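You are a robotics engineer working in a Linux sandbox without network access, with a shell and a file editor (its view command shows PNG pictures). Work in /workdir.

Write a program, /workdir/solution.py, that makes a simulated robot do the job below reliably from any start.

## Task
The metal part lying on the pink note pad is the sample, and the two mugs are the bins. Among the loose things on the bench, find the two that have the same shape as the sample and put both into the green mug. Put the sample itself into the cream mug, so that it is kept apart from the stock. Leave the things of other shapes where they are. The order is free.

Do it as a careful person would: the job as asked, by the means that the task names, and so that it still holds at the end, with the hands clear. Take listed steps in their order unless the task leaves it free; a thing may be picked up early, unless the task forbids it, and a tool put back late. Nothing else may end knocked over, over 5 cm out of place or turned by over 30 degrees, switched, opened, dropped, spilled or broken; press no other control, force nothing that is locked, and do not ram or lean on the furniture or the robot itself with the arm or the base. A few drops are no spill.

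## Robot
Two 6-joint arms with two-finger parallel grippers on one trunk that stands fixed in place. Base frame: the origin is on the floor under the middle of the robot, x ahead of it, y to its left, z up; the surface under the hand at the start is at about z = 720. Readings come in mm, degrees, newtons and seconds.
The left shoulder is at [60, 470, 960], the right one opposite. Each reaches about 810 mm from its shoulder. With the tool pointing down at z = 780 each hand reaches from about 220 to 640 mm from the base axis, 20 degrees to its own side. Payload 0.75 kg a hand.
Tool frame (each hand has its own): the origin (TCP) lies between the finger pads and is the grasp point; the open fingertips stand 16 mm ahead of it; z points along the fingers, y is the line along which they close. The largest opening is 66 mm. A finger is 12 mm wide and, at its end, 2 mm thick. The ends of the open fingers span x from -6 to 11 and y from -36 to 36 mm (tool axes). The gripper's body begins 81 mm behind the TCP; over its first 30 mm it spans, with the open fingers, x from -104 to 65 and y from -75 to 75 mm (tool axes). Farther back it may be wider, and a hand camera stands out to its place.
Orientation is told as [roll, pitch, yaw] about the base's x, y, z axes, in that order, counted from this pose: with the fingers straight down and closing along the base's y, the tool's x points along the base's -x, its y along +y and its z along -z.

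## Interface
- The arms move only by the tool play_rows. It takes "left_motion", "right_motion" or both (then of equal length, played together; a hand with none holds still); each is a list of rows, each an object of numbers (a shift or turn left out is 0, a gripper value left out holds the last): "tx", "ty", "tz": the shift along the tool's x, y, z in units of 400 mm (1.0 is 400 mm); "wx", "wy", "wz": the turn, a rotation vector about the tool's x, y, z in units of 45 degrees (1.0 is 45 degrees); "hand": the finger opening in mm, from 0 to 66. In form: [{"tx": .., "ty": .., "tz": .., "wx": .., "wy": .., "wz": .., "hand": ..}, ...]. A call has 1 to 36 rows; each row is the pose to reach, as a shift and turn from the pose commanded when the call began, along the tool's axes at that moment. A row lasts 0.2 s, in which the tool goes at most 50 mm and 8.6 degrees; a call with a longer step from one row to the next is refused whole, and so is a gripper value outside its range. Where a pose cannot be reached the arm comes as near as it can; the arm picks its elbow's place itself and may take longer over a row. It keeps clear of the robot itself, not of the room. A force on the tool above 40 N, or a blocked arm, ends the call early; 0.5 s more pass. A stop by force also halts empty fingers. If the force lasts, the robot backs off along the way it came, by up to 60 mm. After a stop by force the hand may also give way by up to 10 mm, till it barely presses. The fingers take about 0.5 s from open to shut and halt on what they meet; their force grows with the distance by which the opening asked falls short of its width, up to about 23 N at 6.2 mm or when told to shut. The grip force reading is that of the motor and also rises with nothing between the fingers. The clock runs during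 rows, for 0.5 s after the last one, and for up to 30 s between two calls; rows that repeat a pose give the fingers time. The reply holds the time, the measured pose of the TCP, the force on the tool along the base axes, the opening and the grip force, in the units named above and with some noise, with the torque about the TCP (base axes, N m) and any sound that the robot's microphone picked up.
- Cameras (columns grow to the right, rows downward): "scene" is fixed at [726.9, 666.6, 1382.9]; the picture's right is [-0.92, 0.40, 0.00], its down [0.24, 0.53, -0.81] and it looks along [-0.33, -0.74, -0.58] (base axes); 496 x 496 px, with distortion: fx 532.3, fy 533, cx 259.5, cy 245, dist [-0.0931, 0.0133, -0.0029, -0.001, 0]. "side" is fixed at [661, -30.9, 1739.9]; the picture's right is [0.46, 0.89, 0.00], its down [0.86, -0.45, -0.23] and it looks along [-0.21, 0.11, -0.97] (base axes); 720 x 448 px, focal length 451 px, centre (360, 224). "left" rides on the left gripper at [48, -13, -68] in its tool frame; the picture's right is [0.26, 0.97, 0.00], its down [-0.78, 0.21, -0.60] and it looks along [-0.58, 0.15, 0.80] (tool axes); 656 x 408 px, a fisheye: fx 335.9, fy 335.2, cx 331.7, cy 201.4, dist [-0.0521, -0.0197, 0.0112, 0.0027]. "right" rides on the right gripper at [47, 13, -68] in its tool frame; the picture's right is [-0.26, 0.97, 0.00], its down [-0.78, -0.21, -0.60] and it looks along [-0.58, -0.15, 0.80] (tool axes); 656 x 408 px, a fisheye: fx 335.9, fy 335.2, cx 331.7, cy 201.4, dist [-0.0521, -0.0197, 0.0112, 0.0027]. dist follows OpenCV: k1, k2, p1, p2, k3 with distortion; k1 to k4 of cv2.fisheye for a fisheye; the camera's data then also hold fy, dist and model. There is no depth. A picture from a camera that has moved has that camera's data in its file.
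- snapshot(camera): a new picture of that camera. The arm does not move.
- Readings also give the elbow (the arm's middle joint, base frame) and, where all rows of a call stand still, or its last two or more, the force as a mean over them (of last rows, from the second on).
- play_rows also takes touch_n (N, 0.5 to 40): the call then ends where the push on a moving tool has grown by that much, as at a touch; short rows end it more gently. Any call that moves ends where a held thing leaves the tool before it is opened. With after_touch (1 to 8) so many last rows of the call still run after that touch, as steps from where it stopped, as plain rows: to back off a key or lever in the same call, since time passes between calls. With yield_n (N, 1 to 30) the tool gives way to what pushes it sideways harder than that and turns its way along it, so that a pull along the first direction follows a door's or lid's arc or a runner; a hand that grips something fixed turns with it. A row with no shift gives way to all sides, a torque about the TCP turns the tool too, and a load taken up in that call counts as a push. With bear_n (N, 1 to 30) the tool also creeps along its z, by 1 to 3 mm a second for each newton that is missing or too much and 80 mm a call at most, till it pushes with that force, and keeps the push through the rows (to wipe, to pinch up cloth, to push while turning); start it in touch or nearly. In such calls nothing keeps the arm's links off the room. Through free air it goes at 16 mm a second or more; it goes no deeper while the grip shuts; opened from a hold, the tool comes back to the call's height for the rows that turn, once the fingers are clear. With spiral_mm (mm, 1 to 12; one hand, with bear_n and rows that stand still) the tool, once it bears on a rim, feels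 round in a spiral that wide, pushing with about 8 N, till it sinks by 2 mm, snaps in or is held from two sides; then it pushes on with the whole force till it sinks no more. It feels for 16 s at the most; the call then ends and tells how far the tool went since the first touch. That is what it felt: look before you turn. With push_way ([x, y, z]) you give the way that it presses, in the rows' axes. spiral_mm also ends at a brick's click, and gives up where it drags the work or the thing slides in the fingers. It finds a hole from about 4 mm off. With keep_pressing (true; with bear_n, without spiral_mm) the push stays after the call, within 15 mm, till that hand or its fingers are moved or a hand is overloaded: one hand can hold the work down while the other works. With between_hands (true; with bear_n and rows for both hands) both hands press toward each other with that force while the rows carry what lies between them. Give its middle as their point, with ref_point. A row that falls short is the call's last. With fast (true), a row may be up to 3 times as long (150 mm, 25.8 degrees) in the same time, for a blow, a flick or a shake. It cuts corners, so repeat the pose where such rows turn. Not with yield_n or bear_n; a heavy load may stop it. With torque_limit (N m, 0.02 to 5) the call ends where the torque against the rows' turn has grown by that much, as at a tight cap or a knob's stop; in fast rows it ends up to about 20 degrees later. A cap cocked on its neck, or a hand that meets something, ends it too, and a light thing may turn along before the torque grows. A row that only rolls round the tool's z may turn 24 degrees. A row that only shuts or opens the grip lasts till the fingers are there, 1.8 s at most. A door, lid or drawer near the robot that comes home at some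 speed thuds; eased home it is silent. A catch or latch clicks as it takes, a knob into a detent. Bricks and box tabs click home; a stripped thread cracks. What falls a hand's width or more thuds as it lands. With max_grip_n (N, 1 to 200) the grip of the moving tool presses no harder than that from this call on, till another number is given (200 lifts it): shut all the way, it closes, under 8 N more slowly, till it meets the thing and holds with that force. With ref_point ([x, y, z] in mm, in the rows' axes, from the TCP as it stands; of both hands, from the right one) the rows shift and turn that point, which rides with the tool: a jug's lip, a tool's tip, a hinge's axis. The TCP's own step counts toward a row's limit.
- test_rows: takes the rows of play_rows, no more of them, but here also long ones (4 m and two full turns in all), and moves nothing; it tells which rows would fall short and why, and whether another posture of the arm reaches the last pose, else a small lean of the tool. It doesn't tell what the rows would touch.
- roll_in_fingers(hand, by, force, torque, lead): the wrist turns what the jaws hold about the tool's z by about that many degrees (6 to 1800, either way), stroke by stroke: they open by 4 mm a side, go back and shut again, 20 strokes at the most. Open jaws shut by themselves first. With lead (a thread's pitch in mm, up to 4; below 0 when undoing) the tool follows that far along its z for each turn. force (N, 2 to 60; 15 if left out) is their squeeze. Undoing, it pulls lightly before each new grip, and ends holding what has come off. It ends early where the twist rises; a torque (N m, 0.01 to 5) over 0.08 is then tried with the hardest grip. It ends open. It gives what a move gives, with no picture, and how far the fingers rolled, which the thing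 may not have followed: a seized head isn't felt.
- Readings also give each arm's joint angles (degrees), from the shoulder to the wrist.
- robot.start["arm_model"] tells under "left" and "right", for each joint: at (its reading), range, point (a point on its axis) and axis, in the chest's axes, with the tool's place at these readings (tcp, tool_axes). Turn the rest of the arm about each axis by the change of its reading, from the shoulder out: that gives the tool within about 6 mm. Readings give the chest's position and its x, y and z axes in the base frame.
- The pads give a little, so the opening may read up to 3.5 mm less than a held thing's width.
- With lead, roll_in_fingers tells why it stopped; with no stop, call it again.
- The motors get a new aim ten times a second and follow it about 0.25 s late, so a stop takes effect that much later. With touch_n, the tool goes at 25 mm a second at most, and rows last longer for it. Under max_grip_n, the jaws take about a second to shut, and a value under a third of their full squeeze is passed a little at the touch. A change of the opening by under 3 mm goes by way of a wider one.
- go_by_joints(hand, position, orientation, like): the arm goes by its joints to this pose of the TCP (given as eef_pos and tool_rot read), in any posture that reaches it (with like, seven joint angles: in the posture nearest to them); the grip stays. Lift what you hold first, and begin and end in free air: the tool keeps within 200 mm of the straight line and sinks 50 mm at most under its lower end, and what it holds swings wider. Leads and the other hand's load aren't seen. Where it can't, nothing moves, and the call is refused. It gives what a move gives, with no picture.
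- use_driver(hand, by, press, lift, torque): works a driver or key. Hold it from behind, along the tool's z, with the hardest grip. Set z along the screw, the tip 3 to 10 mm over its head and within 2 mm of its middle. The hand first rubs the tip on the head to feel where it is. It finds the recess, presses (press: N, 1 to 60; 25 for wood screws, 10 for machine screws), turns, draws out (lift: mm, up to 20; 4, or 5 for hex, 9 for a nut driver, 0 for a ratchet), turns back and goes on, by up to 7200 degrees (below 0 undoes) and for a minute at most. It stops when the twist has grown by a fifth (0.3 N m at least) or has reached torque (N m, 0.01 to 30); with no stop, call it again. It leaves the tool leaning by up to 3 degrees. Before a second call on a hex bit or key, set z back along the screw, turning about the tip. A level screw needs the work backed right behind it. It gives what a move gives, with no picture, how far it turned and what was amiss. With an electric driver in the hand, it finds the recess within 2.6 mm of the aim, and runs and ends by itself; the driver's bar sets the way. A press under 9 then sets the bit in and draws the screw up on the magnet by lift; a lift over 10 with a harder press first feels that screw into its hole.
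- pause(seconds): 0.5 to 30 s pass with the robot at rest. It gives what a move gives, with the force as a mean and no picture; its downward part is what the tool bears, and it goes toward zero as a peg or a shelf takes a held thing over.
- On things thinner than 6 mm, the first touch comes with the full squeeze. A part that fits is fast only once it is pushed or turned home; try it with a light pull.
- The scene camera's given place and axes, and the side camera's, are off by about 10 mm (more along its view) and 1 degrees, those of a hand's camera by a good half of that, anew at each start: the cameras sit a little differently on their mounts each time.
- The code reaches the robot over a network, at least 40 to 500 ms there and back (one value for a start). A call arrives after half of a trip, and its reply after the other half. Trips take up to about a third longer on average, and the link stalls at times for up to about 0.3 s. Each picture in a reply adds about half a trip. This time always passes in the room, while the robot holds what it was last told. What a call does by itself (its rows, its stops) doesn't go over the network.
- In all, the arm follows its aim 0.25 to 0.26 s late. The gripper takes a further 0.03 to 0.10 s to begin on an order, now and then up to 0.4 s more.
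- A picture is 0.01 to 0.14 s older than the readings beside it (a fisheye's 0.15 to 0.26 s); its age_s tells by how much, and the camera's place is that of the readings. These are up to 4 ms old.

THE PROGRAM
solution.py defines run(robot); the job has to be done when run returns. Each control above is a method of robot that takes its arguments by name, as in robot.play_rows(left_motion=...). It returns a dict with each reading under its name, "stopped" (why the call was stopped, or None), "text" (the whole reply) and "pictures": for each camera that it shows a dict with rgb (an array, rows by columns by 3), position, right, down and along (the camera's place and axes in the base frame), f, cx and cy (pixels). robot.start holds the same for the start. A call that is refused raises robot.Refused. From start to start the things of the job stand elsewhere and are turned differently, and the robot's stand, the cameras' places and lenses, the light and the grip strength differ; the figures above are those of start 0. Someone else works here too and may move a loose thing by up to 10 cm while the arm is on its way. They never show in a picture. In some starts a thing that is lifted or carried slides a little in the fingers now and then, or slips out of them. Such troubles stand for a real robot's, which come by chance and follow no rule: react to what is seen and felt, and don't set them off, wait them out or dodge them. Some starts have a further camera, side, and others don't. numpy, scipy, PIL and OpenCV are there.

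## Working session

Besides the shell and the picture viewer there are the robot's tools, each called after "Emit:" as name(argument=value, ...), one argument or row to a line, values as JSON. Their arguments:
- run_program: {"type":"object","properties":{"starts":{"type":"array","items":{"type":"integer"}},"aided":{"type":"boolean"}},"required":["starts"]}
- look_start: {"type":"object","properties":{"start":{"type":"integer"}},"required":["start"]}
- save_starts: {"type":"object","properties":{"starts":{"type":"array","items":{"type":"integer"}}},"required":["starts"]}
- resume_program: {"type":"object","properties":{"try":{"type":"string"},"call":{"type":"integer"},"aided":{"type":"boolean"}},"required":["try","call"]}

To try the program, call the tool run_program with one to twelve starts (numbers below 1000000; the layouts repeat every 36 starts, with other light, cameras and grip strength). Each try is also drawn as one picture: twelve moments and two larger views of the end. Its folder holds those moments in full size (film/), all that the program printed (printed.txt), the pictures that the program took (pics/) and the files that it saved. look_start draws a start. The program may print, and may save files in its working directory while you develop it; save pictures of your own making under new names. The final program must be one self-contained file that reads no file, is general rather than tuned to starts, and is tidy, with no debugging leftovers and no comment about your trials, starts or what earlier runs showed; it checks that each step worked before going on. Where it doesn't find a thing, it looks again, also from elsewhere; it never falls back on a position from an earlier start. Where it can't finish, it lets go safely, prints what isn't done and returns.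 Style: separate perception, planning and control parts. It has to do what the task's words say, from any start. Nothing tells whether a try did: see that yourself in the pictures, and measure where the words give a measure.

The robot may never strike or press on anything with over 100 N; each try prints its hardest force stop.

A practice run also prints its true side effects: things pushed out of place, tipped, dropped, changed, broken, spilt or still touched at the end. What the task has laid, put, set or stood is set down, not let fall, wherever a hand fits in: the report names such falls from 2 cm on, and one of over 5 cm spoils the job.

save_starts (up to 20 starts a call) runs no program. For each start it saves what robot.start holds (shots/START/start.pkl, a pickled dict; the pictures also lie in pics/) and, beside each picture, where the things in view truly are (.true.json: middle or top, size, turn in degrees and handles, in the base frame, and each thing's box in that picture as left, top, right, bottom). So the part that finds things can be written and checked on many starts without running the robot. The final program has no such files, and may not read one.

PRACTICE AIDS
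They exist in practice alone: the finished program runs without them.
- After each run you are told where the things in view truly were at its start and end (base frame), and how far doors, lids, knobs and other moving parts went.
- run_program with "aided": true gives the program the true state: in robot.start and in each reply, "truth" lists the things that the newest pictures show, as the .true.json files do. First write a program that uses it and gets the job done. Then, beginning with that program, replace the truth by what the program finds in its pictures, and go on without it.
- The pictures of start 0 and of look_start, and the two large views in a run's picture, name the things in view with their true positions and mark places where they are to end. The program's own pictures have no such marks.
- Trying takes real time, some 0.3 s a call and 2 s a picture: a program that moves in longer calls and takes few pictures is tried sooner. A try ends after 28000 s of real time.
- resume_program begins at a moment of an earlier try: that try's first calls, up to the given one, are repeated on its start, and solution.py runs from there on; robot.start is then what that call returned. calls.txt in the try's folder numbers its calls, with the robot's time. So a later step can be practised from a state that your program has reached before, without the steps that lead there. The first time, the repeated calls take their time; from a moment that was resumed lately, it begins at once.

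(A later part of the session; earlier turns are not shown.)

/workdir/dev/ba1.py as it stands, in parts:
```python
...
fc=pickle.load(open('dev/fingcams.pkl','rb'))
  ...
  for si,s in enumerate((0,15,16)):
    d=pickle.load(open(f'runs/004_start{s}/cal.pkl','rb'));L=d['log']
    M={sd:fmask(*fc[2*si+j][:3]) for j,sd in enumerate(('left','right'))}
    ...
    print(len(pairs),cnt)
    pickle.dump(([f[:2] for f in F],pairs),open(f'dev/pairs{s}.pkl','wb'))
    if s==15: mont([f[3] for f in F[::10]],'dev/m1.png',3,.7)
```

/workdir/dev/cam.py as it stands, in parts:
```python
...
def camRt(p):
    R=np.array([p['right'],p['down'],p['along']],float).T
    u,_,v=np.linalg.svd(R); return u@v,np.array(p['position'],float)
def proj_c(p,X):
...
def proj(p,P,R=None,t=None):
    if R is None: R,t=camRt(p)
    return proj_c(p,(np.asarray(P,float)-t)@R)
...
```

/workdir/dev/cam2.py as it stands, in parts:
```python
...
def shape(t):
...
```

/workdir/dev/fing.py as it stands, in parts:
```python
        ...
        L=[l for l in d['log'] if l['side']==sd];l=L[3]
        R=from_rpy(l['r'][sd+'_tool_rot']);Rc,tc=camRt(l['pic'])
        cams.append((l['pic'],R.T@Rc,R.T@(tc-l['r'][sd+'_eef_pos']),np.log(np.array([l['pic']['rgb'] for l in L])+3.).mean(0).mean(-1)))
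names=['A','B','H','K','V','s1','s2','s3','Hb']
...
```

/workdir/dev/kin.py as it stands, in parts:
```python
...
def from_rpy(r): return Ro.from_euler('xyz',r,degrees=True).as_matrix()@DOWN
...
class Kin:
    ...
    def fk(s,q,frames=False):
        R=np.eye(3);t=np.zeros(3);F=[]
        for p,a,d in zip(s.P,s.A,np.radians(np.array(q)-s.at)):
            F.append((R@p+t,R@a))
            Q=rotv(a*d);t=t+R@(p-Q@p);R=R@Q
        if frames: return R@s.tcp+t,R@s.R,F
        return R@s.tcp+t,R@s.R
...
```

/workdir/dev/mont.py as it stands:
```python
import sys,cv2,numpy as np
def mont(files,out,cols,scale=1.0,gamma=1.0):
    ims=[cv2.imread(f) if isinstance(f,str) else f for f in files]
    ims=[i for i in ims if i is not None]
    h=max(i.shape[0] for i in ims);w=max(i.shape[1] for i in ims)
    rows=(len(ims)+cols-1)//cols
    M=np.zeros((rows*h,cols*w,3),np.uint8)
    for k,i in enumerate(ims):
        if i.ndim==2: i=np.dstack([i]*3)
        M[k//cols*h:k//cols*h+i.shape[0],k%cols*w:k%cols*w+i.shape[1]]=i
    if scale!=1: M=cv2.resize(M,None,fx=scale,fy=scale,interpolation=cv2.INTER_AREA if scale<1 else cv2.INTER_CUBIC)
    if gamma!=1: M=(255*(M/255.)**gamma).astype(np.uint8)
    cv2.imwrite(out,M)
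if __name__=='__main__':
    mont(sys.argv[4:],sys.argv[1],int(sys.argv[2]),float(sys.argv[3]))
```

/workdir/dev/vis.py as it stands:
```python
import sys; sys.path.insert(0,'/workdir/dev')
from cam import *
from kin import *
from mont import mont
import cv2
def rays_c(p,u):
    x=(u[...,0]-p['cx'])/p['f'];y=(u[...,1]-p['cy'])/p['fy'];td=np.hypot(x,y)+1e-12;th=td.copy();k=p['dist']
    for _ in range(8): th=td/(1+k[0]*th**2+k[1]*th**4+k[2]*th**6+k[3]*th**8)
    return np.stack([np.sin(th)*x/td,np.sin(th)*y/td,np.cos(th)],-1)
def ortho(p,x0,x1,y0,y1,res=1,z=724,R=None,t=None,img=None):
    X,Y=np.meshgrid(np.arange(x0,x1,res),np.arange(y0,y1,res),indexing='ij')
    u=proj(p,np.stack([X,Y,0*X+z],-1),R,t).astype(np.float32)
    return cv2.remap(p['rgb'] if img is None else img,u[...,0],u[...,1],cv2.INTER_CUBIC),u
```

View /workdir/dev/m1.png

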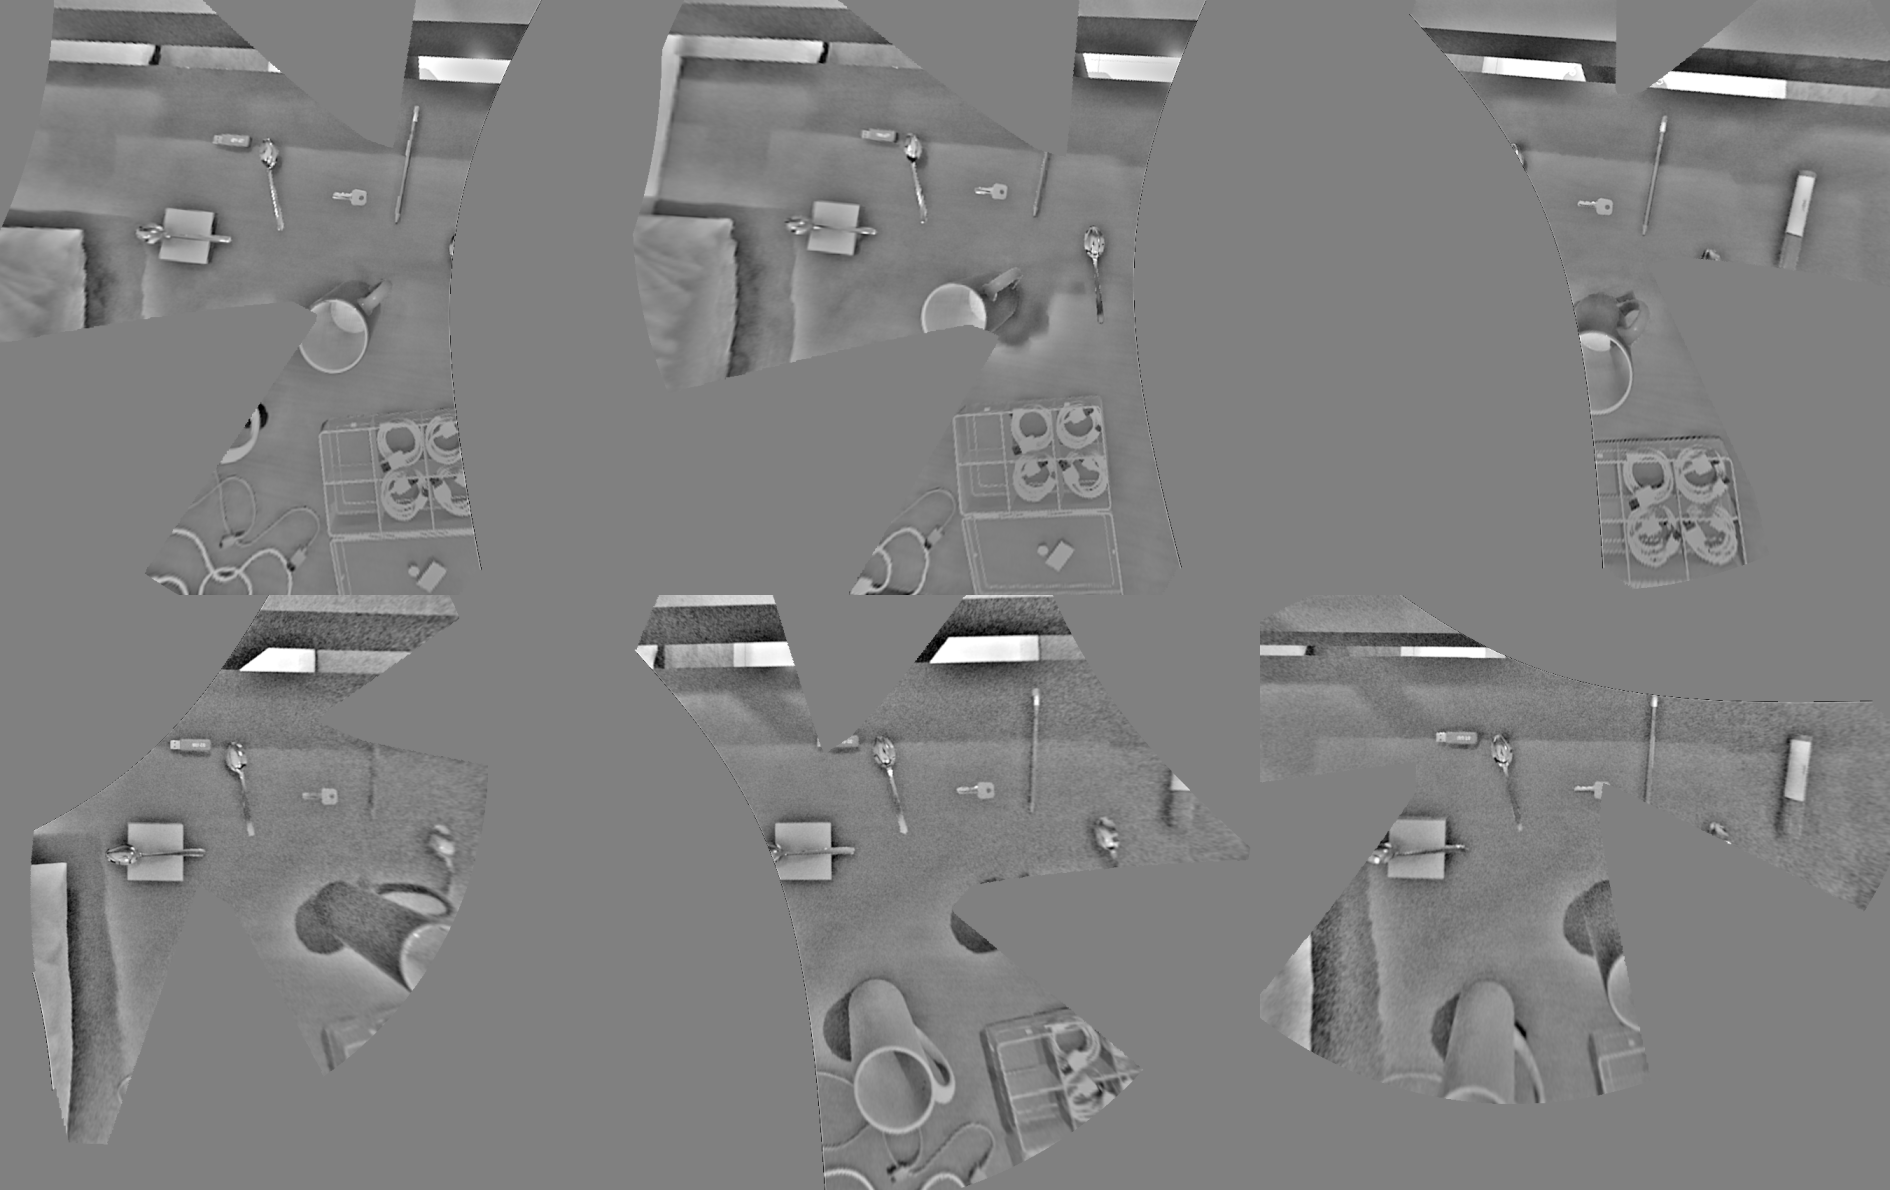

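```bash
cd /workdir; cat > dev/ba2.py <<'E'
import sys; sys.path.insert(0,'/workdir/dev')
from ba1 import *
import scipy.sparse as sp, scipy.sparse.linalg as spl
def tracks(F,pairs):
    from collections import defaultdict
    nb=defaultdict(set)
    for i,j,a,b in pairs:
        for x,y in zip(a,b): nb[(i,x)].add((j,y));nb[(j,y)].add((i,x))
    used=set();T=[]
    for n in sorted(nb,key=lambda n:-len(nb[n])):
        if n in used: continue
        t={m[0]:m for m in nb[n] if m not in used};t[n[0]]=n
        if len(t)>=4: T.append(list(t.values()));used|=set(t.values())
    return T
def blob(p,m,c,kind):
    I=p['rgb'].astype(float)+8;I=cv2.GaussianBlur(I,(0,0),.8);r,g,b=np.log(I).transpose(2,0,1)
    M={'key':(g-b>.55)&(r-g>-.05)&(r-g<.45),'pad':(r-g>.25)&(r-g<.65)&(b-g>-.06)}[kind]
    M=cv2.morphologyEx(M.astype(np.uint8),cv2.MORPH_OPEN,np.ones((3,3)))
    n,l,st,ce=cv2.connectedComponentsWithStats(M);u=proj(p,c)
    k=[i for i in range(1,n) if st[i,4]>100 and np.linalg.norm(ce[i]-u)<50 and m[cv2.dilate((l==i).astype(np.uint8),np.ones((5,5)))>0].all() and st[i,1]>1]
    return ce[k[0]] if len(k)==1 else None
for si,s in enumerate((0,15,16)):
    d=pickle.load(open(f'runs/004_start{s}/cal.pkl','rb'));L=d['log'];F,pairs=pickle.load(open(f'dev/pairs{s}.pkl','rb'))
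    T=tracks(F,pairs);N=len(L)
    ci=np.array([i for t in T for i,_ in t]);pi=np.array([k for k,t in enumerate(T) for _ in t]);U=np.array([F[i][1][a] for t in T for i,a in t])
    X=np.array([np.median([F[i][0][a] for i,a in t],0) for t in T])
    Rt=np.array([from_rpy(l['r'][l['side']+'_tool_rot']) for l in L]);pt=np.array([l['r'][l['side']+'_eef_pos'] for l in L])
    Rm=np.array([fc[2*si+(l['side']=='right')][1] for l in L]);tm=np.array([fc[2*si+(l['side']=='right')][2] for l in L])
    E=np.zeros((N,6));p=L[0]['pic']
    def pr(E,X):
        R=Ro.from_rotvec(E[:,:3]).as_matrix()@Rt;t=pt+E[:,3:]+np.einsum('nij,nj->ni',R,tm);R=R@Rm
        return proj_c(p,np.einsum('ni,nij->nj',X[pi]-t[ci],R[ci]))-U
    for it in range(25):
        r=pr(E,X);sc=max(1,30*.6**it);w=1/np.sqrt(1+(r**2).sum(1)/sc**2);rows=[];cols=[];vals=[];n=len(r)
        for k in range(9):
            e=np.zeros(9);e[k]=1e-4;J=(pr(E+e[:6],X+e[6:])-r)/1e-4*w[:,None]
            rows+=[np.arange(2*n)];cols+=[np.repeat(ci*6+k if k<6 else 6*N+pi*3+k-6,2)];vals+=[J.ravel()]
        J=sp.csr_matrix((np.concatenate(vals),(np.concatenate(rows),np.concatenate(cols))))
        W=np.r_[np.tile([1/.1**2]*3+[1/30**2]*3,N),np.c_[np.zeros((len(X),2))+1e-6,1/(100+(X[:,2]-727)**2)].ravel()]
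        x0=np.r_[E.ravel(),((X-727)*[0,0,1]).ravel()]
        dx=spl.spsolve((J.T@J+sp.diags(W)).tocsc(),-J.T@(r*w[:,None]).ravel()-W*x0);E+=dx[:6*N].reshape(-1,6);X+=dx[6*N:].reshape(-1,3)
    print('start',s,len(T),np.median(np.linalg.norm(r,axis=1)))
    pickle.dump((E,X),open(f'dev/err{s}.pkl','wb'))
    if s==15:
      for l,e,R in sorted(zip(L,E,Rt),key=lambda a:(a[0]['side'],a[0]['q'][6])):
        print(l['side'],l['q'].round()[[0,1,3,4,5,6]],'base',np.degrees(e[:3]),e[3:],'tool',np.degrees(R.T@e[:3]),R.T@e[3:])
E
time python3 dev/ba2.py
```

```text
start 0 1064 0.5696228698078324
start 15 1164 0.7297555652596478
left [  47.   47.   21.    7.   99. -164.] base [-4.3  5.8  1.2] [ -3.3   2.3 -11.1] tool [-6.4 -2.1 -2.8] [-5.9 -1.9 10.1]
left [  68.   31.   63.  -31.   72. -125.] base [-4.4  5.5  2.8] [ -4.8  10.4 -18.8] tool [-3.7 -4.4 -5. ] [-17.1  -5.8  12.6]
left [  38.    7.   91.   -2.   64. -113.] base [-5.5  4.6  3.5] [  4.7  -7.  -12.7] tool [-2.  -5.5 -5.4] [-1.2  5.  14.3]
left [  20.   38.   45.   15.   96. -110.] base [-5.1  3.6  2.1] [  2.8 -13.2 -10.7] tool [-1.3 -6.  -2.4] [-5.1 10.  13.1]
left [  23.   -6.  116.   15.   54. -105.] base [-5.5  3.9  4.8] [ 14.  -10.4  -7.5] tool [-0.5 -5.  -6.5] [-0.1 14.4 12.3]
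left [ 62. -13. 126. -34.  41. -96.] base [-4.8  5.6  4.4] [  5.4   4.8 -15.5] tool [-1.1 -4.1 -7.4] [-3.3 -8.7 14.3]
left [ 30.  -8. 112.  11.  64. -77.] base [-5.   4.3  4.4] [11.  -9.3 -8.8] tool [ 2.  -5.3 -5.5] [-4.5 11.8 11.3]
left [ 23.   2. 110.  18.  57. -68.] base [-5.   4.   4.9] [12.9 -9.2 -5.9] tool [ 3.  -4.3 -6.2] [-8.5 11.4  9.1]
left [ 44.  17.  68. -11.  93. -66.] base [-4.5  4.2  2.7] [  3.   -5.1 -16.5] tool [ 2.9 -5.5 -2.5] [-6.7  3.5 15.8]
left [ 55.  34.  47. -15. 103. -62.] base [-3.8  4.5  2.1] [ -0.3   1.4 -16.6] tool [ 3.1 -5.2 -1.7] [-3.  -1.7 16.3]
left [ 11.  -3. 111.  23.  74. -61.] base [-4.8  3.2  4.4] [ 17.4 -13.7  -5.9] tool [ 3.6 -4.2 -4.7] [-17.7  11.9   8.3]
left [ 30.  27.  61.   7.  99. -46.] base [-4.   3.7  2.8] [  3.4 -10.1 -10.6] tool [ 4.5 -3.5 -2.2] [-10.7   3.   10.2]
left [ 30. -15. 129.  17.  54. -45.] base [-4.7  3.6  5.5] [ 9.4 -8.  -6. ] tool [ 3.3 -3.3 -6.6] [-8.8  6.   8.6]
left [ 64.  50.  36. -24. 114. -32.] base [-3.1  4.3  2.2] [  0.7   8.7 -14.5] tool [ 4.9 -2.9 -0.4] [ 0.6 -2.5 16.7]
left [ 37.  -4. 115.  11.  55. -32.] base [-4.8  4.8  5. ] [10.1 -5.  -8.8] tool [ 5.  -2.4 -6.4] [-6.5  7.3 10.4]
left [43. 11. 77.  5. 98.  4.] base [-3.9  4.6  3. ] [  4.5  -1.9 -12.1] tool [ 6.3  0.9 -2.2] [-6.4  2.2 11.2]
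left [ 49. -14. 116.  -1.  68.   6.] base [-4.6  5.4  4.1] [  8.   -0.5 -11.6] tool [ 6.3  0.8 -5.1] [-4.5  5.1 12.3]
left [ 42.  30.  54.   7. 111.   9.] base [-3.3  4.4  2.4] [  3.4  -0.9 -10.3] tool [ 5.7  1.6 -0.9] [-6.1  2.   8.8]
left [30.  6. 92. 21. 90. 13.] base [-3.8  4.5  3.6] [ 9.  -6.5 -6.4] tool [ 5.7  2.4 -3.1] [-11.8  -2.4   4.5]
left [28. 26. 76. 33. 91. 50.] base [-3.4  5.   3.4] [ 6.9 -5.5 -1.5] tool [ 3.   5.4 -3.3] [-4.4 -7.7  0.4]
left [42. 14. 87. 23. 76. 51.] base [-3.6  5.7  3.9] [ 4.4 -0.3 -4.2] tool [ 3.3  5.4 -4.5] [-5.3 -0.5  3. ]
left [ 65.  -9. 124. -10.  45.  63.] base [-3.5  6.8  5.2] [ 8.3  7.7 -7.6] tool [ 2.7  5.1 -7.3] [-5.1 10.2  7.4]
left [54.  9. 99. 11. 59. 89.] base [-3.5  6.6  4.7] [ 5.1  3.7 -4.7] tool [-0.6  6.2 -6.3] [-6.9  0.4  3.5]
left [67. 33. 60. -9. 87. 94.] base [-3.2  5.9  3.5] [-2.6 10.7 -9.5] tool [-0.2  6.7 -3.4] [-0.7 10.7  9.9]
left [49. 12. 80. 21. 76. 95.] base [-3.6  6.7  3.1] [ 3.5  3.9 -4. ] tool [-1.2  6.6 -4.8] [-6.4  0.3  1.7]
left [35. 25. 77. 24. 76. 97.] base [-4.4  5.1  3.8] [ 2.4 -3.5 -3.3] tool [-1.4  6.2 -4.4] [ 0.9 -3.7  3.8]
left [51.  5. 83. 12. 78. 99.] base [-4.5  6.7  2.6] [ 4.6  6.  -7.6] tool [-1.3  7.1 -4.5] [-9.2  1.7  5.3]
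left [ 61.  13.  83.  -8.  65. 161.] base [-4.4  6.3  3.3] [ -0.8   7.3 -12.8] tool [-5.8  2.4 -5.5] [-10.1   2.5  10.4]
right [  43.   24.   81.   12.   61. -165.] base [ 0.   3.4 -1.7] [ -9.2   1.3 -10.7] tool [ 1.1 -2.6  2.6] [-9.3 -2.4 10.5]
right [  37.   15.   94.   12.   53. -156.] base [ 0.   3.1 -1.8] [-13.5   4.7 -12.6] tool [-0.  -2.4  2.7] [-14.9  -2.6  11.6]
right [  42.   14.   89.   -3.   60. -131.] base [-0.6  3.4 -2.3] [-12.5   2.3 -14.3] tool [-1.4 -2.9  2.6] [-15.2   1.2  11.5]
right [  63.   19.   91.  -22.   57. -126.] base [-1.5  3.  -3.3] [ -0.3  -2.1 -11.6] tool [-1.5 -3.6  2.6] [-5.   1.  10.7]
right [  62.   12.   88.  -22.   60. -118.] base [-1.4  2.7 -3.2] [ -1.3  -2.5 -17.9] tool [-2.5 -2.6  2.5] [-9.6  3.9 14.8]
right [  63.   12.   96.  -25.   61. -102.] base [-1.4  2.5 -3.5] [ -3.   -0.5 -14.2] tool [-2.8 -2.4  2.6] [-8.4  0.8 11.9]
right [ 39.  30.  70.   6.  67. -97.] base [-0.4  3.4 -1.7] [-12.5   0.3 -11.9] tool [-2.6 -1.6  2.3] [-8.  11.2 10.5]
right [ 72.  16.  94. -34.  64. -93.] base [-2.   2.8 -3.8] [  5.   -1.6 -11.2] tool [-3.7 -2.7  2.2] [-1.5  1.5 12.2]
right [ 48.  16.  92. -10.  61. -85.] base [-1.3  3.4 -2.7] [ -9.5   3.2 -11.8] tool [-3.6 -1.2  2.4] [-10.6   5.8   9.6]
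right [ 56.  16.  78. -21.  86. -69.] base [-1.4  3.6 -3. ] [ -6.9   1.6 -14.2] tool [-4.5 -0.9  1.6] [-10.    5.6  11. ]
right [ 47.  10.  93. -11.  69. -57.] base [-1.2  3.5 -2.6] [-10.8   5.5 -13.2] tool [-3.8  0.6  2.2] [-9.3 11.2 10.6]
right [ 43.  16.  91.  10.  66. -51.] base [-0.3  2.9 -2. ] [-12.1   6.1 -10.3] tool [-2.6  0.1  2.4] [-4.5 11.4 11.7]
right [ 27.   4. 101.  22.  77. -43.] base [ 0.9  2.7 -1.4] [-16.5  12.7 -11.4] tool [-2.5 -0.2  2. ] [-1.6 15.9 17.7]
right [ 36.  31.  47.   5. 108. -39.] base [ 0.1  3.6 -1.3] [-14.4   2.2 -15. ] tool [-3.6  0.6  1.3] [ 0.7 12.2 17. ]
right [ 60.  26.  71. -18.  93. -30.] base [-1.4  3.4 -3. ] [ -5.7   1.8 -10.3] tool [-4.2  1.7  1.4] [-5.1  7.1  8. ]
right [ 69.  33.  56. -20. 111. -18.] base [-1.6  4.  -2.9] [ 2.1  1.6 -9.2] tool [-4.5  2.5  0.5] [-5.7  0.1  7.7]
right [ 47.  35.  52.   3. 108.   7.] base [-0.3  3.8 -1.6] [ -8.1   1.  -10.6] tool [-2.7  3.   1. ] [ 2.2  5.8 11.8]
right [43. 29. 73. 17. 90. 40.] base [ 0.   3.9 -1.3] [-6.6  5.  -7.1] tool [-0.6  3.8  1.5] [3.6 4.5 9.3]
right [ 61.  -3. 108.   2.  58.  48.] base [-0.9  2.8 -1.9] [ -2.2   5.5 -15.4] tool [0.6 2.4 2.4] [ 3.3  2.5 15.9]
right [56.  9. 88. 11. 73. 56.] base [-0.7  3.4 -1.5] [ -1.2   3.8 -12. ] tool [0.7 3.  2.2] [ 0.4  1.3 12.6]
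right [51. 18. 76. 14. 75. 74.] base [-0.5  3.5 -1.2] [ -3.    1.1 -12. ] tool [1.7 2.6 2.1] [ 0.8 -2.7 12.1]
right [ 35.  53.  27.  28. 107.  96.] base [ 0.4  2.9 -0.4] [-11.8  -5.2 -10.8] tool [1.8 2.2 1. ] [ -2.9 -10.8  12.6]
right [ 73.  40.  34.  -7. 103. 101.] base [-1.9  4.  -1.7] [ 13.2  -1.9 -10.2] tool [3.8 2.5 1.4] [-11.3   4.1  11.8]
right [ 34.  37.  60.  33.  81. 104.] base [ 1.   2.9 -0.6] [-10.9  -0.7  -9.3] tool [2.  1.9 1.6] [-3.3 -9.4 10.3]
right [ 66.  30.  48.   1. 103. 107.] base [-1.2  3.8 -1.4] [  7.   -1.4 -11.2] tool [3.4 2.1 1.4] [-6.3  4.  11. ]
right [ 48.  -8. 115.  21.  47. 115.] base [-0.1  3.5 -1.3] [ -3.2   9.1 -13.9] tool [2.4 0.3 2.8] [ 2.1 -4.3 16.2]
right [ 72.  38.  47. -11.  90. 127.] base [-1.7  3.5 -2.3] [  8.9  -3.  -10.1] tool [4.1 0.2 1.9] [-6.4  3.7 11.6]
right [ 52.  53.  26.   6. 105. 134.] base [-0.2  3.8 -1.3] [-4.1 -6.7 -8.7] tool [3.8 0.6 1.3] [-6.1 -3.9  9.2]
start 16 952 0.6361628868070438
real	1m22.297s
user	1m19.866s
sys	0m2.311s
```

```bash
cd /workdir; cat > dev/ba3.py <<'E'
import sys; sys.path.insert(0,'/workdir/dev')
from vis import *
np.set_printoptions(precision=2,suppress=True,linewidth=220)
for s in (0,15,16):
    d=pickle.load(open(f'runs/004_start{s}/cal.pkl','rb'));L=d['log'];E,X=pickle.load(open(f'dev/err{s}.pkl','rb'))
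    for sd in('left','right'):
        k=Kin(d['start'],sd);B={};Y=[]
        for l,e in zip(L,E):
            if l['side']!=sd: continue
            q=np.array(l['r'][sd+'_joint angles']);p,R,F=k.fk(q);D=np.pi/180
            J=np.array([np.r_[a,np.cross(a,p-o)]*D for o,a in F])[[0,1,3,4,5,6]];I=np.eye(3);Z=np.zeros((3,3))
            dp=(p-[380,0,1000])/100
            b=dict(joint=J,baserot=np.c_[I*D,Z],basepos=np.c_[Z,I],toolrot=np.c_[R.T*D,Z],toolpos=np.c_[Z,R.T],
              mount=np.array([np.r_[a,np.cross(a,p-k.sh)]*D for a in I[:2]]),
              jrot=J*[1,1,1,0,0,0],jpos=J*[0,0,0,1,1,1],
              sag=J[1:5]*J[1:5,5:6]/5,
              lash=J*np.clip((q-l['q']-[0,1.3,0,.35,0,0,0])[[0,1,3,4,5,6]]/[.15,1,.4,.3,.3,.3],-1,1)[:,None],
              linpos=np.array([np.r_[0,0,0,a*x] for a in I for x in dp]),linrot=np.array([np.r_[a*x*D,0,0,0] for a in I for x in dp]),
              scale=np.r_[0,0,0,dp][None])
            for n in b:B.setdefault(n,[]).append(b[n])
            Y.append(e)
        Y=np.array(Y)
        # whiten: displacement at the table under the view is far better known than the rotation
        Wl=[]
        for l in L:
            if l['side']!=sd: continue
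            Rc,tc=camRt(l['pic']);v=Rc@[0,-.2,1];v=tc+v*(725-tc[2])/v[2]-l['r'][sd+'_eef_pos']
            Wl.append(np.block([[np.eye(3)/np.radians(.25),Z],[-np.cross(I,v),I]]))
        Wl=np.array(Wl)
        print('start',s,sd)
        for m in(['baserot','basepos'],['baserot','basepos','toolrot','toolpos'],['joint','basepos','toolrot','toolpos','mount','scale'],['joint','baserot','basepos','toolrot','toolpos','scale'],['joint','baserot','basepos','toolrot','toolpos','mount','scale'],['joint','baserot','basepos','toolrot','toolpos','mount','scale','lash','sag'],['baserot','basepos','toolrot','toolpos','linpos','linrot']):
            A=np.concatenate([np.array(B[n]) for n in m],1).transpose(0,2,1);Aw=(Wl@A).reshape(-1,A.shape[2]);y=(Wl@Y[...,None]).ravel()
            x=np.linalg.solve(Aw.T@Aw+np.eye(Aw.shape[1])*.003,Aw.T@y);r=Y-A@x
            print('  ','+'.join(m),'rot',np.degrees(r[:,:3].std(0)),'pos',r[:,3:].std(0),'table',(y-Aw@x).reshape(-1,6)[:,3:].std(0))
            if 'mount' in m: print('        ',x)
E
python3 dev/ba3.py
```

```text
Traceback (most recent call last):
  File "/workdir/dev/ba3.py", line 10, in <module>
    q=np.array(l['r'][sd+'_joint angles']);p,R,F=k.fk(q);D=np.pi/180
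                                           ^^^^^
ValueError: not enough values to unpack (expected 3, got 2)
```

```bash
cd /workdir; sed -i 's/k.fk(q);D/k.fk(q,True);D/' dev/ba3.py; python3 dev/ba3.py
```

```text
start 0 left
   baserot+basepos rot [1.17 0.52 0.57] pos [3.03 2.1  2.96] table [3.36 6.55 3.74]
   baserot+basepos+toolrot+toolpos rot [0.66 0.41 0.54] pos [2.71 2.41 3.04] table [2.67 2.15 2.97]
   joint+basepos+toolrot+toolpos+mount+scale rot [0.26 0.2  0.13] pos [1.28 0.97 1.17] table [0.43 0.47 0.63]
         [ 1.26  0.07 -0.43 -1.85 -1.82  0.92 -1.81  2.73 -3.82  0.03  0.01 -0.92  0.02  1.04  2.19 -0.02  0.77 -1.76]
   joint+baserot+basepos+toolrot+toolpos+scale rot [0.27 0.2  0.13] pos [1.28 1.01 1.29] table [0.51 0.48 0.87]
   joint+baserot+basepos+toolrot+toolpos+mount+scale rot [0.26 0.2  0.14] pos [1.28 0.97 1.15] table [0.4  0.45 0.62]
         [ 1.14 -0.07 -0.39 -1.74 -1.78  0.98  0.02 -0.23 -0.25 -2.01  2.18 -3.32  0.06  0.01 -0.98  0.16  1.18  1.86  0.09  0.97 -1.82]
   joint+baserot+basepos+toolrot+toolpos+mount+scale+lash+sag rot [0.25 0.2  0.14] pos [1.29 0.95 1.11] table [0.39 0.45 0.59]
         [ 1.13 -0.18 -0.33 -1.72 -1.72  0.99 -0.02 -0.31 -0.28 -1.64  1.89 -3.87  0.07 -0.03 -0.99  0.25  1.19  1.07  0.23  1.13 -1.81 -0.01 -0.01  0.01  0.    0.02 -0.01  0.06  0.01  0.18  0.26]
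   baserot+basepos+toolrot+toolpos+linpos+linrot rot [0.31 0.28 0.45] pos [1.58 1.42 2.38] table [1.74 1.87 2.33]
start 0 right
   baserot+basepos rot [0.42 0.22 0.42] pos [1.15 1.45 1.37] table [1.5  2.69 1.6 ]
   baserot+basepos+toolrot+toolpos rot [0.29 0.3  0.44] pos [1.79 1.29 1.42] table [1.6  1.7  1.51]
   joint+basepos+toolrot+toolpos+mount+scale rot [0.16 0.12 0.05] pos [0.61 0.66 0.69] table [0.22 0.31 0.49]
         [-0.07  0.63 -0.55 -1.   -1.68 -0.08 -9.52  2.89 -0.54 -0.15  0.15 -0.08  0.09  0.07  0.87 -0.21  0.4  -1.86]
   joint+baserot+basepos+toolrot+toolpos+scale rot [0.16 0.13 0.06] pos [0.67 0.65 0.68] table [0.27 0.26 0.48]
   joint+baserot+basepos+toolrot+toolpos+mount+scale rot [0.16 0.12 0.05] pos [0.62 0.66 0.67] table [0.23 0.27 0.46]
         [ -0.19   0.64  -0.57  -0.95  -1.68  -0.03  -0.01   0.02   0.22 -10.31   3.38  -0.41  -0.16   0.15  -0.03   0.03  -0.02   1.09  -0.25   0.34  -1.83]
   joint+baserot+basepos+toolrot+toolpos+mount+scale+lash+sag rot [0.14 0.12 0.05] pos [0.64 0.63 0.62] table [0.26 0.26 0.41]
         [ -0.23   0.18  -0.48  -0.94  -1.68  -0.01  -0.15   0.14   0.3  -10.09   4.1   -2.87  -0.16   0.15  -0.01   0.07   0.01   0.59  -0.14   0.22  -1.83  -0.01  -0.02  -0.02  -0.03  -0.01  -0.02  -0.16  -0.08  -0.08   0.35]
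   baserot+basepos+toolrot+toolpos+linpos+linrot rot [0.24 0.15 0.38] pos [0.72 0.94 1.28] table [0.97 1.28 1.22]
start 15 left
   baserot+basepos rot [0.68 1.04 1.07] pos [5.16 7.16 4.36] table [8.66 8.79 4.67]
   baserot+basepos+toolrot+toolpos rot [0.81 0.82 0.88] pos [5.31 4.38 4.38] table [5.22 4.93 4.41]
   joint+basepos+toolrot+toolpos+mount+scale rot [0.17 0.26 0.12] pos [1.42 0.83 0.89] table [0.54 0.43 0.66]
         [ 0.75 -0.27 -0.12  5.47  0.02  1.86 17.2  21.49 -7.8  -0.02  0.23 -1.86 -0.21  1.42  1.32 -0.22  1.16 -4.28]
   joint+baserot+basepos+toolrot+toolpos+scale rot [0.18 0.27 0.13] pos [1.66 0.94 1.61] table [0.65 0.51 1.26]
   joint+baserot+basepos+toolrot+toolpos+mount+scale rot [0.17 0.26 0.12] pos [1.4  0.78 0.79] table [0.44 0.41 0.55]
         [ 0.89  0.1  -0.23  5.4  -0.08  1.79  0.29  0.23  0.3  17.29 22.35 -8.8  -0.05  0.24 -1.78 -0.51  1.22  2.03 -0.67  0.87 -4.09]
   joint+baserot+basepos+toolrot+toolpos+mount+scale+lash+sag rot [0.14 0.25 0.12] pos [1.33 0.75 0.72] table [0.41 0.44 0.53]
         [  0.95  -0.85   0.38   5.41   0.02   1.8    0.28   0.19   0.32  18.87  21.17 -11.95  -0.03   0.17  -1.8   -0.39   1.2   -0.33  -0.41   1.11  -3.92  -0.01   0.02  -0.01  -0.01   0.01  -0.02  -0.22   0.33   0.46   0.41]
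   baserot+basepos+toolrot+toolpos+linpos+linrot rot [0.3  0.4  0.43] pos [1.76 1.66 3.84] table [2.41 2.19 3.83]
start 15 right
   baserot+basepos rot [0.82 0.42 0.86] pos [7.36 4.1  2.27] table [7.05 6.57 2.51]
   baserot+basepos+toolrot+toolpos rot [0.68 0.35 0.84] pos [3.47 4.16 2.61] table [3.32 3.43 2.39]
   joint+basepos+toolrot+toolpos+mount+scale rot [0.17 0.22 0.08] pos [1.06 0.83 0.91] table [0.31 0.45 0.66]
         [ -3.33  -0.96  -0.19   1.46   2.87  -0.79 -19.38  18.02  -9.34   0.2    0.13  -0.79  -1.05  -0.25   3.37  -0.22   1.45  -4.35]
   joint+baserot+basepos+toolrot+toolpos+scale rot [0.17 0.25 0.09] pos [1.42 0.88 1.48] table [0.66 0.58 1.22]
   joint+baserot+basepos+toolrot+toolpos+mount+scale rot [0.17 0.22 0.08] pos [1.05 0.83 0.92] table [0.3  0.44 0.66]
         [ -3.36  -0.99  -0.18   1.49   2.88  -0.78   0.01  -0.08   0.06 -19.47  18.15  -9.06   0.19   0.13  -0.78  -1.01  -0.29   3.28  -0.27   1.51  -4.37]
   joint+baserot+basepos+toolrot+toolpos+mount+scale+lash+sag rot [0.15 0.21 0.08] pos [1.05 0.81 0.89] table [0.32 0.44 0.67]
         [ -3.34  -1.69   0.29   1.46   2.91  -0.78   0.06  -0.05   0.04 -18.87  18.94 -11.23   0.18   0.09  -0.78  -0.84  -0.37   1.66  -0.51   1.68  -4.35   0.    -0.01  -0.02   0.02  -0.06   0.03  -0.13   0.27   0.47  -0.01]
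   baserot+basepos+toolrot+toolpos+linpos+linrot rot [0.25 0.37 0.72] pos [1.3  1.64 1.98] table [1.72 1.87 1.96]
start 16 left
   baserot+basepos rot [0.62 0.45 0.28] pos [6.47 3.6  1.72] table [6.67 4.64 1.57]
   baserot+basepos+toolrot+toolpos rot [0.54 0.4  0.24] pos [4.41 3.41 1.76] table [2.96 1.83 1.07]
   joint+basepos+toolrot+toolpos+mount+scale rot [0.26 0.18 0.1 ] pos [1.   1.07 1.02] table [0.26 0.37 0.45]
         [ -3.13  -0.11   0.19  -0.24   0.78  -0.91 -21.3  -17.03  -3.97   0.09   0.18   0.91   0.35   0.75   2.41  -0.09   0.75  -2.6 ]
   joint+baserot+basepos+toolrot+toolpos+scale rot [0.26 0.2  0.1 ] pos [1.23 1.07 1.34] table [0.39 0.45 0.86]
   joint+baserot+basepos+toolrot+toolpos+mount+scale rot [0.26 0.18 0.1 ] pos [1.   1.07 1.  ] table [0.28 0.36 0.44]
         [ -3.1   -0.13   0.21  -0.2    0.79  -0.91   0.06  -0.15   0.02 -21.07 -16.96  -3.3    0.1    0.18   0.91   0.22   0.73   2.73  -0.13   0.87  -2.49]
   joint+baserot+basepos+toolrot+toolpos+mount+scale+lash+sag rot [0.23 0.17 0.1 ] pos [0.99 1.01 0.95] table [0.27 0.34 0.42]
         [ -3.04  -1.15   1.    -0.21   0.8   -0.91   0.18   0.02   0.08 -19.42 -18.14  -7.13   0.11   0.18   0.91   0.34   0.67   1.19  -0.17   0.78  -2.34  -0.     0.01  -0.    -0.03   0.03  -0.02  -0.38   0.44   0.09   0.  ]
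   baserot+basepos+toolrot+toolpos+linpos+linrot rot [0.25 0.17 0.2 ] pos [1.04 1.22 1.22] table [0.89 0.71 0.79]
start 16 right
   baserot+basepos rot [0.93 0.81 0.6 ] pos [3.45 5.35 2.99] table [4.7  5.05 2.25]
   baserot+basepos+toolrot+toolpos rot [0.7  0.54 0.6 ] pos [3.56 4.75 2.96] table [3.53 2.97 2.32]
   joint+basepos+toolrot+toolpos+mount+scale rot [0.41 0.24 0.08] pos [0.95 1.61 1.53] table [0.46 0.35 0.88]
         [  2.08  -0.14  -0.22   3.2   -0.57   2.44  23.3  -18.83   0.3   -0.16   0.23   2.44  -0.08   0.06   1.82  -0.24   1.13  -2.35]
   joint+baserot+basepos+toolrot+toolpos+scale rot [0.42 0.26 0.1 ] pos [1.13 1.64 1.78] table [0.58 0.36 1.14]
   joint+baserot+basepos+toolrot+toolpos+mount+scale rot [0.42 0.23 0.08] pos [0.95 1.58 1.5 ] table [0.45 0.31 0.85]
         [  2.23  -0.28  -0.17   3.08  -0.51   2.37   0.28  -0.    -0.3   24.24 -19.04   1.39  -0.14   0.22   2.37  -0.07   0.12   1.7   -0.47   1.26  -2.33]
   joint+baserot+basepos+toolrot+toolpos+mount+scale+lash+sag rot [0.36 0.22 0.09] pos [0.96 1.34 1.44] table [0.47 0.43 0.88]
         [  2.23  -2.21   1.11   3.04  -0.37   2.4    0.36   0.01  -0.25  26.12 -16.24  -4.77  -0.18   0.11   2.4    0.28  -0.09  -2.3   -1.02   1.66  -2.12  -0.03  -0.01   0.03  -0.01  -0.04  -0.01  -0.37   0.65   0.93   0.24]
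   baserot+basepos+toolrot+toolpos+linpos+linrot rot [0.39 0.27 0.31] pos [1.13 1.56 2.77] table [1.4  1.05 2.39]
```

```bash
cd /workdir; cat > dev/fric.py <<'E'
import sys; sys.path.insert(0,'/workdir/dev')
from vis import *
np.set_printoptions(precision=2,suppress=True,linewidth=220)
im=np.full((800,1500,3),255,np.uint8);cols=[(255,0,0),(255,150,0),(0,0,255),(150,150,255),(0,150,0),(0,255,0)];n=0
for s in (0,15,16):
    d=pickle.load(open(f'runs/004_start{s}/cal.pkl','rb'));L=d['log']
    for sd in('left','right'):
        k=Kin(d['start'],sd);D=[]
        for l in L:
            if l['side']!=sd: continue
            q=np.array(l['r'][sd+'_joint angles']);p,R,F=k.fk(q,True);D.append(p-l['r'][sd+'_eef_pos'])
            lev=lambda j,X:-np.cross(F[j][1],X-F[j][0])[2]
            e=q-l['q'];com=F[5][0]+R[:,2]*90
            for c,(j,x) in enumerate([(1,(lev(1,F[3][0])*.8+lev(1,com))),(3,lev(3,com)),(5,lev(5,com)*3+300)]):
                cv2.circle(im,(int(c*500+x*.6),int(600-e[j]*180)),4,cols[n],-1)
        n+=1;print(s,sd,np.mean(D,0),np.std(D,0))
for y in range(-1,4):cv2.line(im,(0,600-180*y),(1500,600-180*y),(0,0,0))
for x in range(0,1500,60):cv2.line(im,(x//500*500+(x%500)//60*60,0),(x//500*500+(x%500)//60*60,800),(200,200,200))
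cv2.imwrite('dev/m1.png',im)
E
python3 dev/fric.py
```

```text
0 left [-0.    0.02  0.09] [0.21 0.26 0.24]
0 right [-0.05  0.04  0.07] [0.29 0.24 0.24]
15 left [-0.01 -0.02  0.02] [0.24 0.22 0.31]
15 right [-0.1   0.02 -0.06] [0.27 0.21 0.28]
16 left [ 0.   -0.04  0.13] [0.22 0.24 0.29]
16 right [0.03 0.02 0.02] [0.29 0.2  0.34]
```

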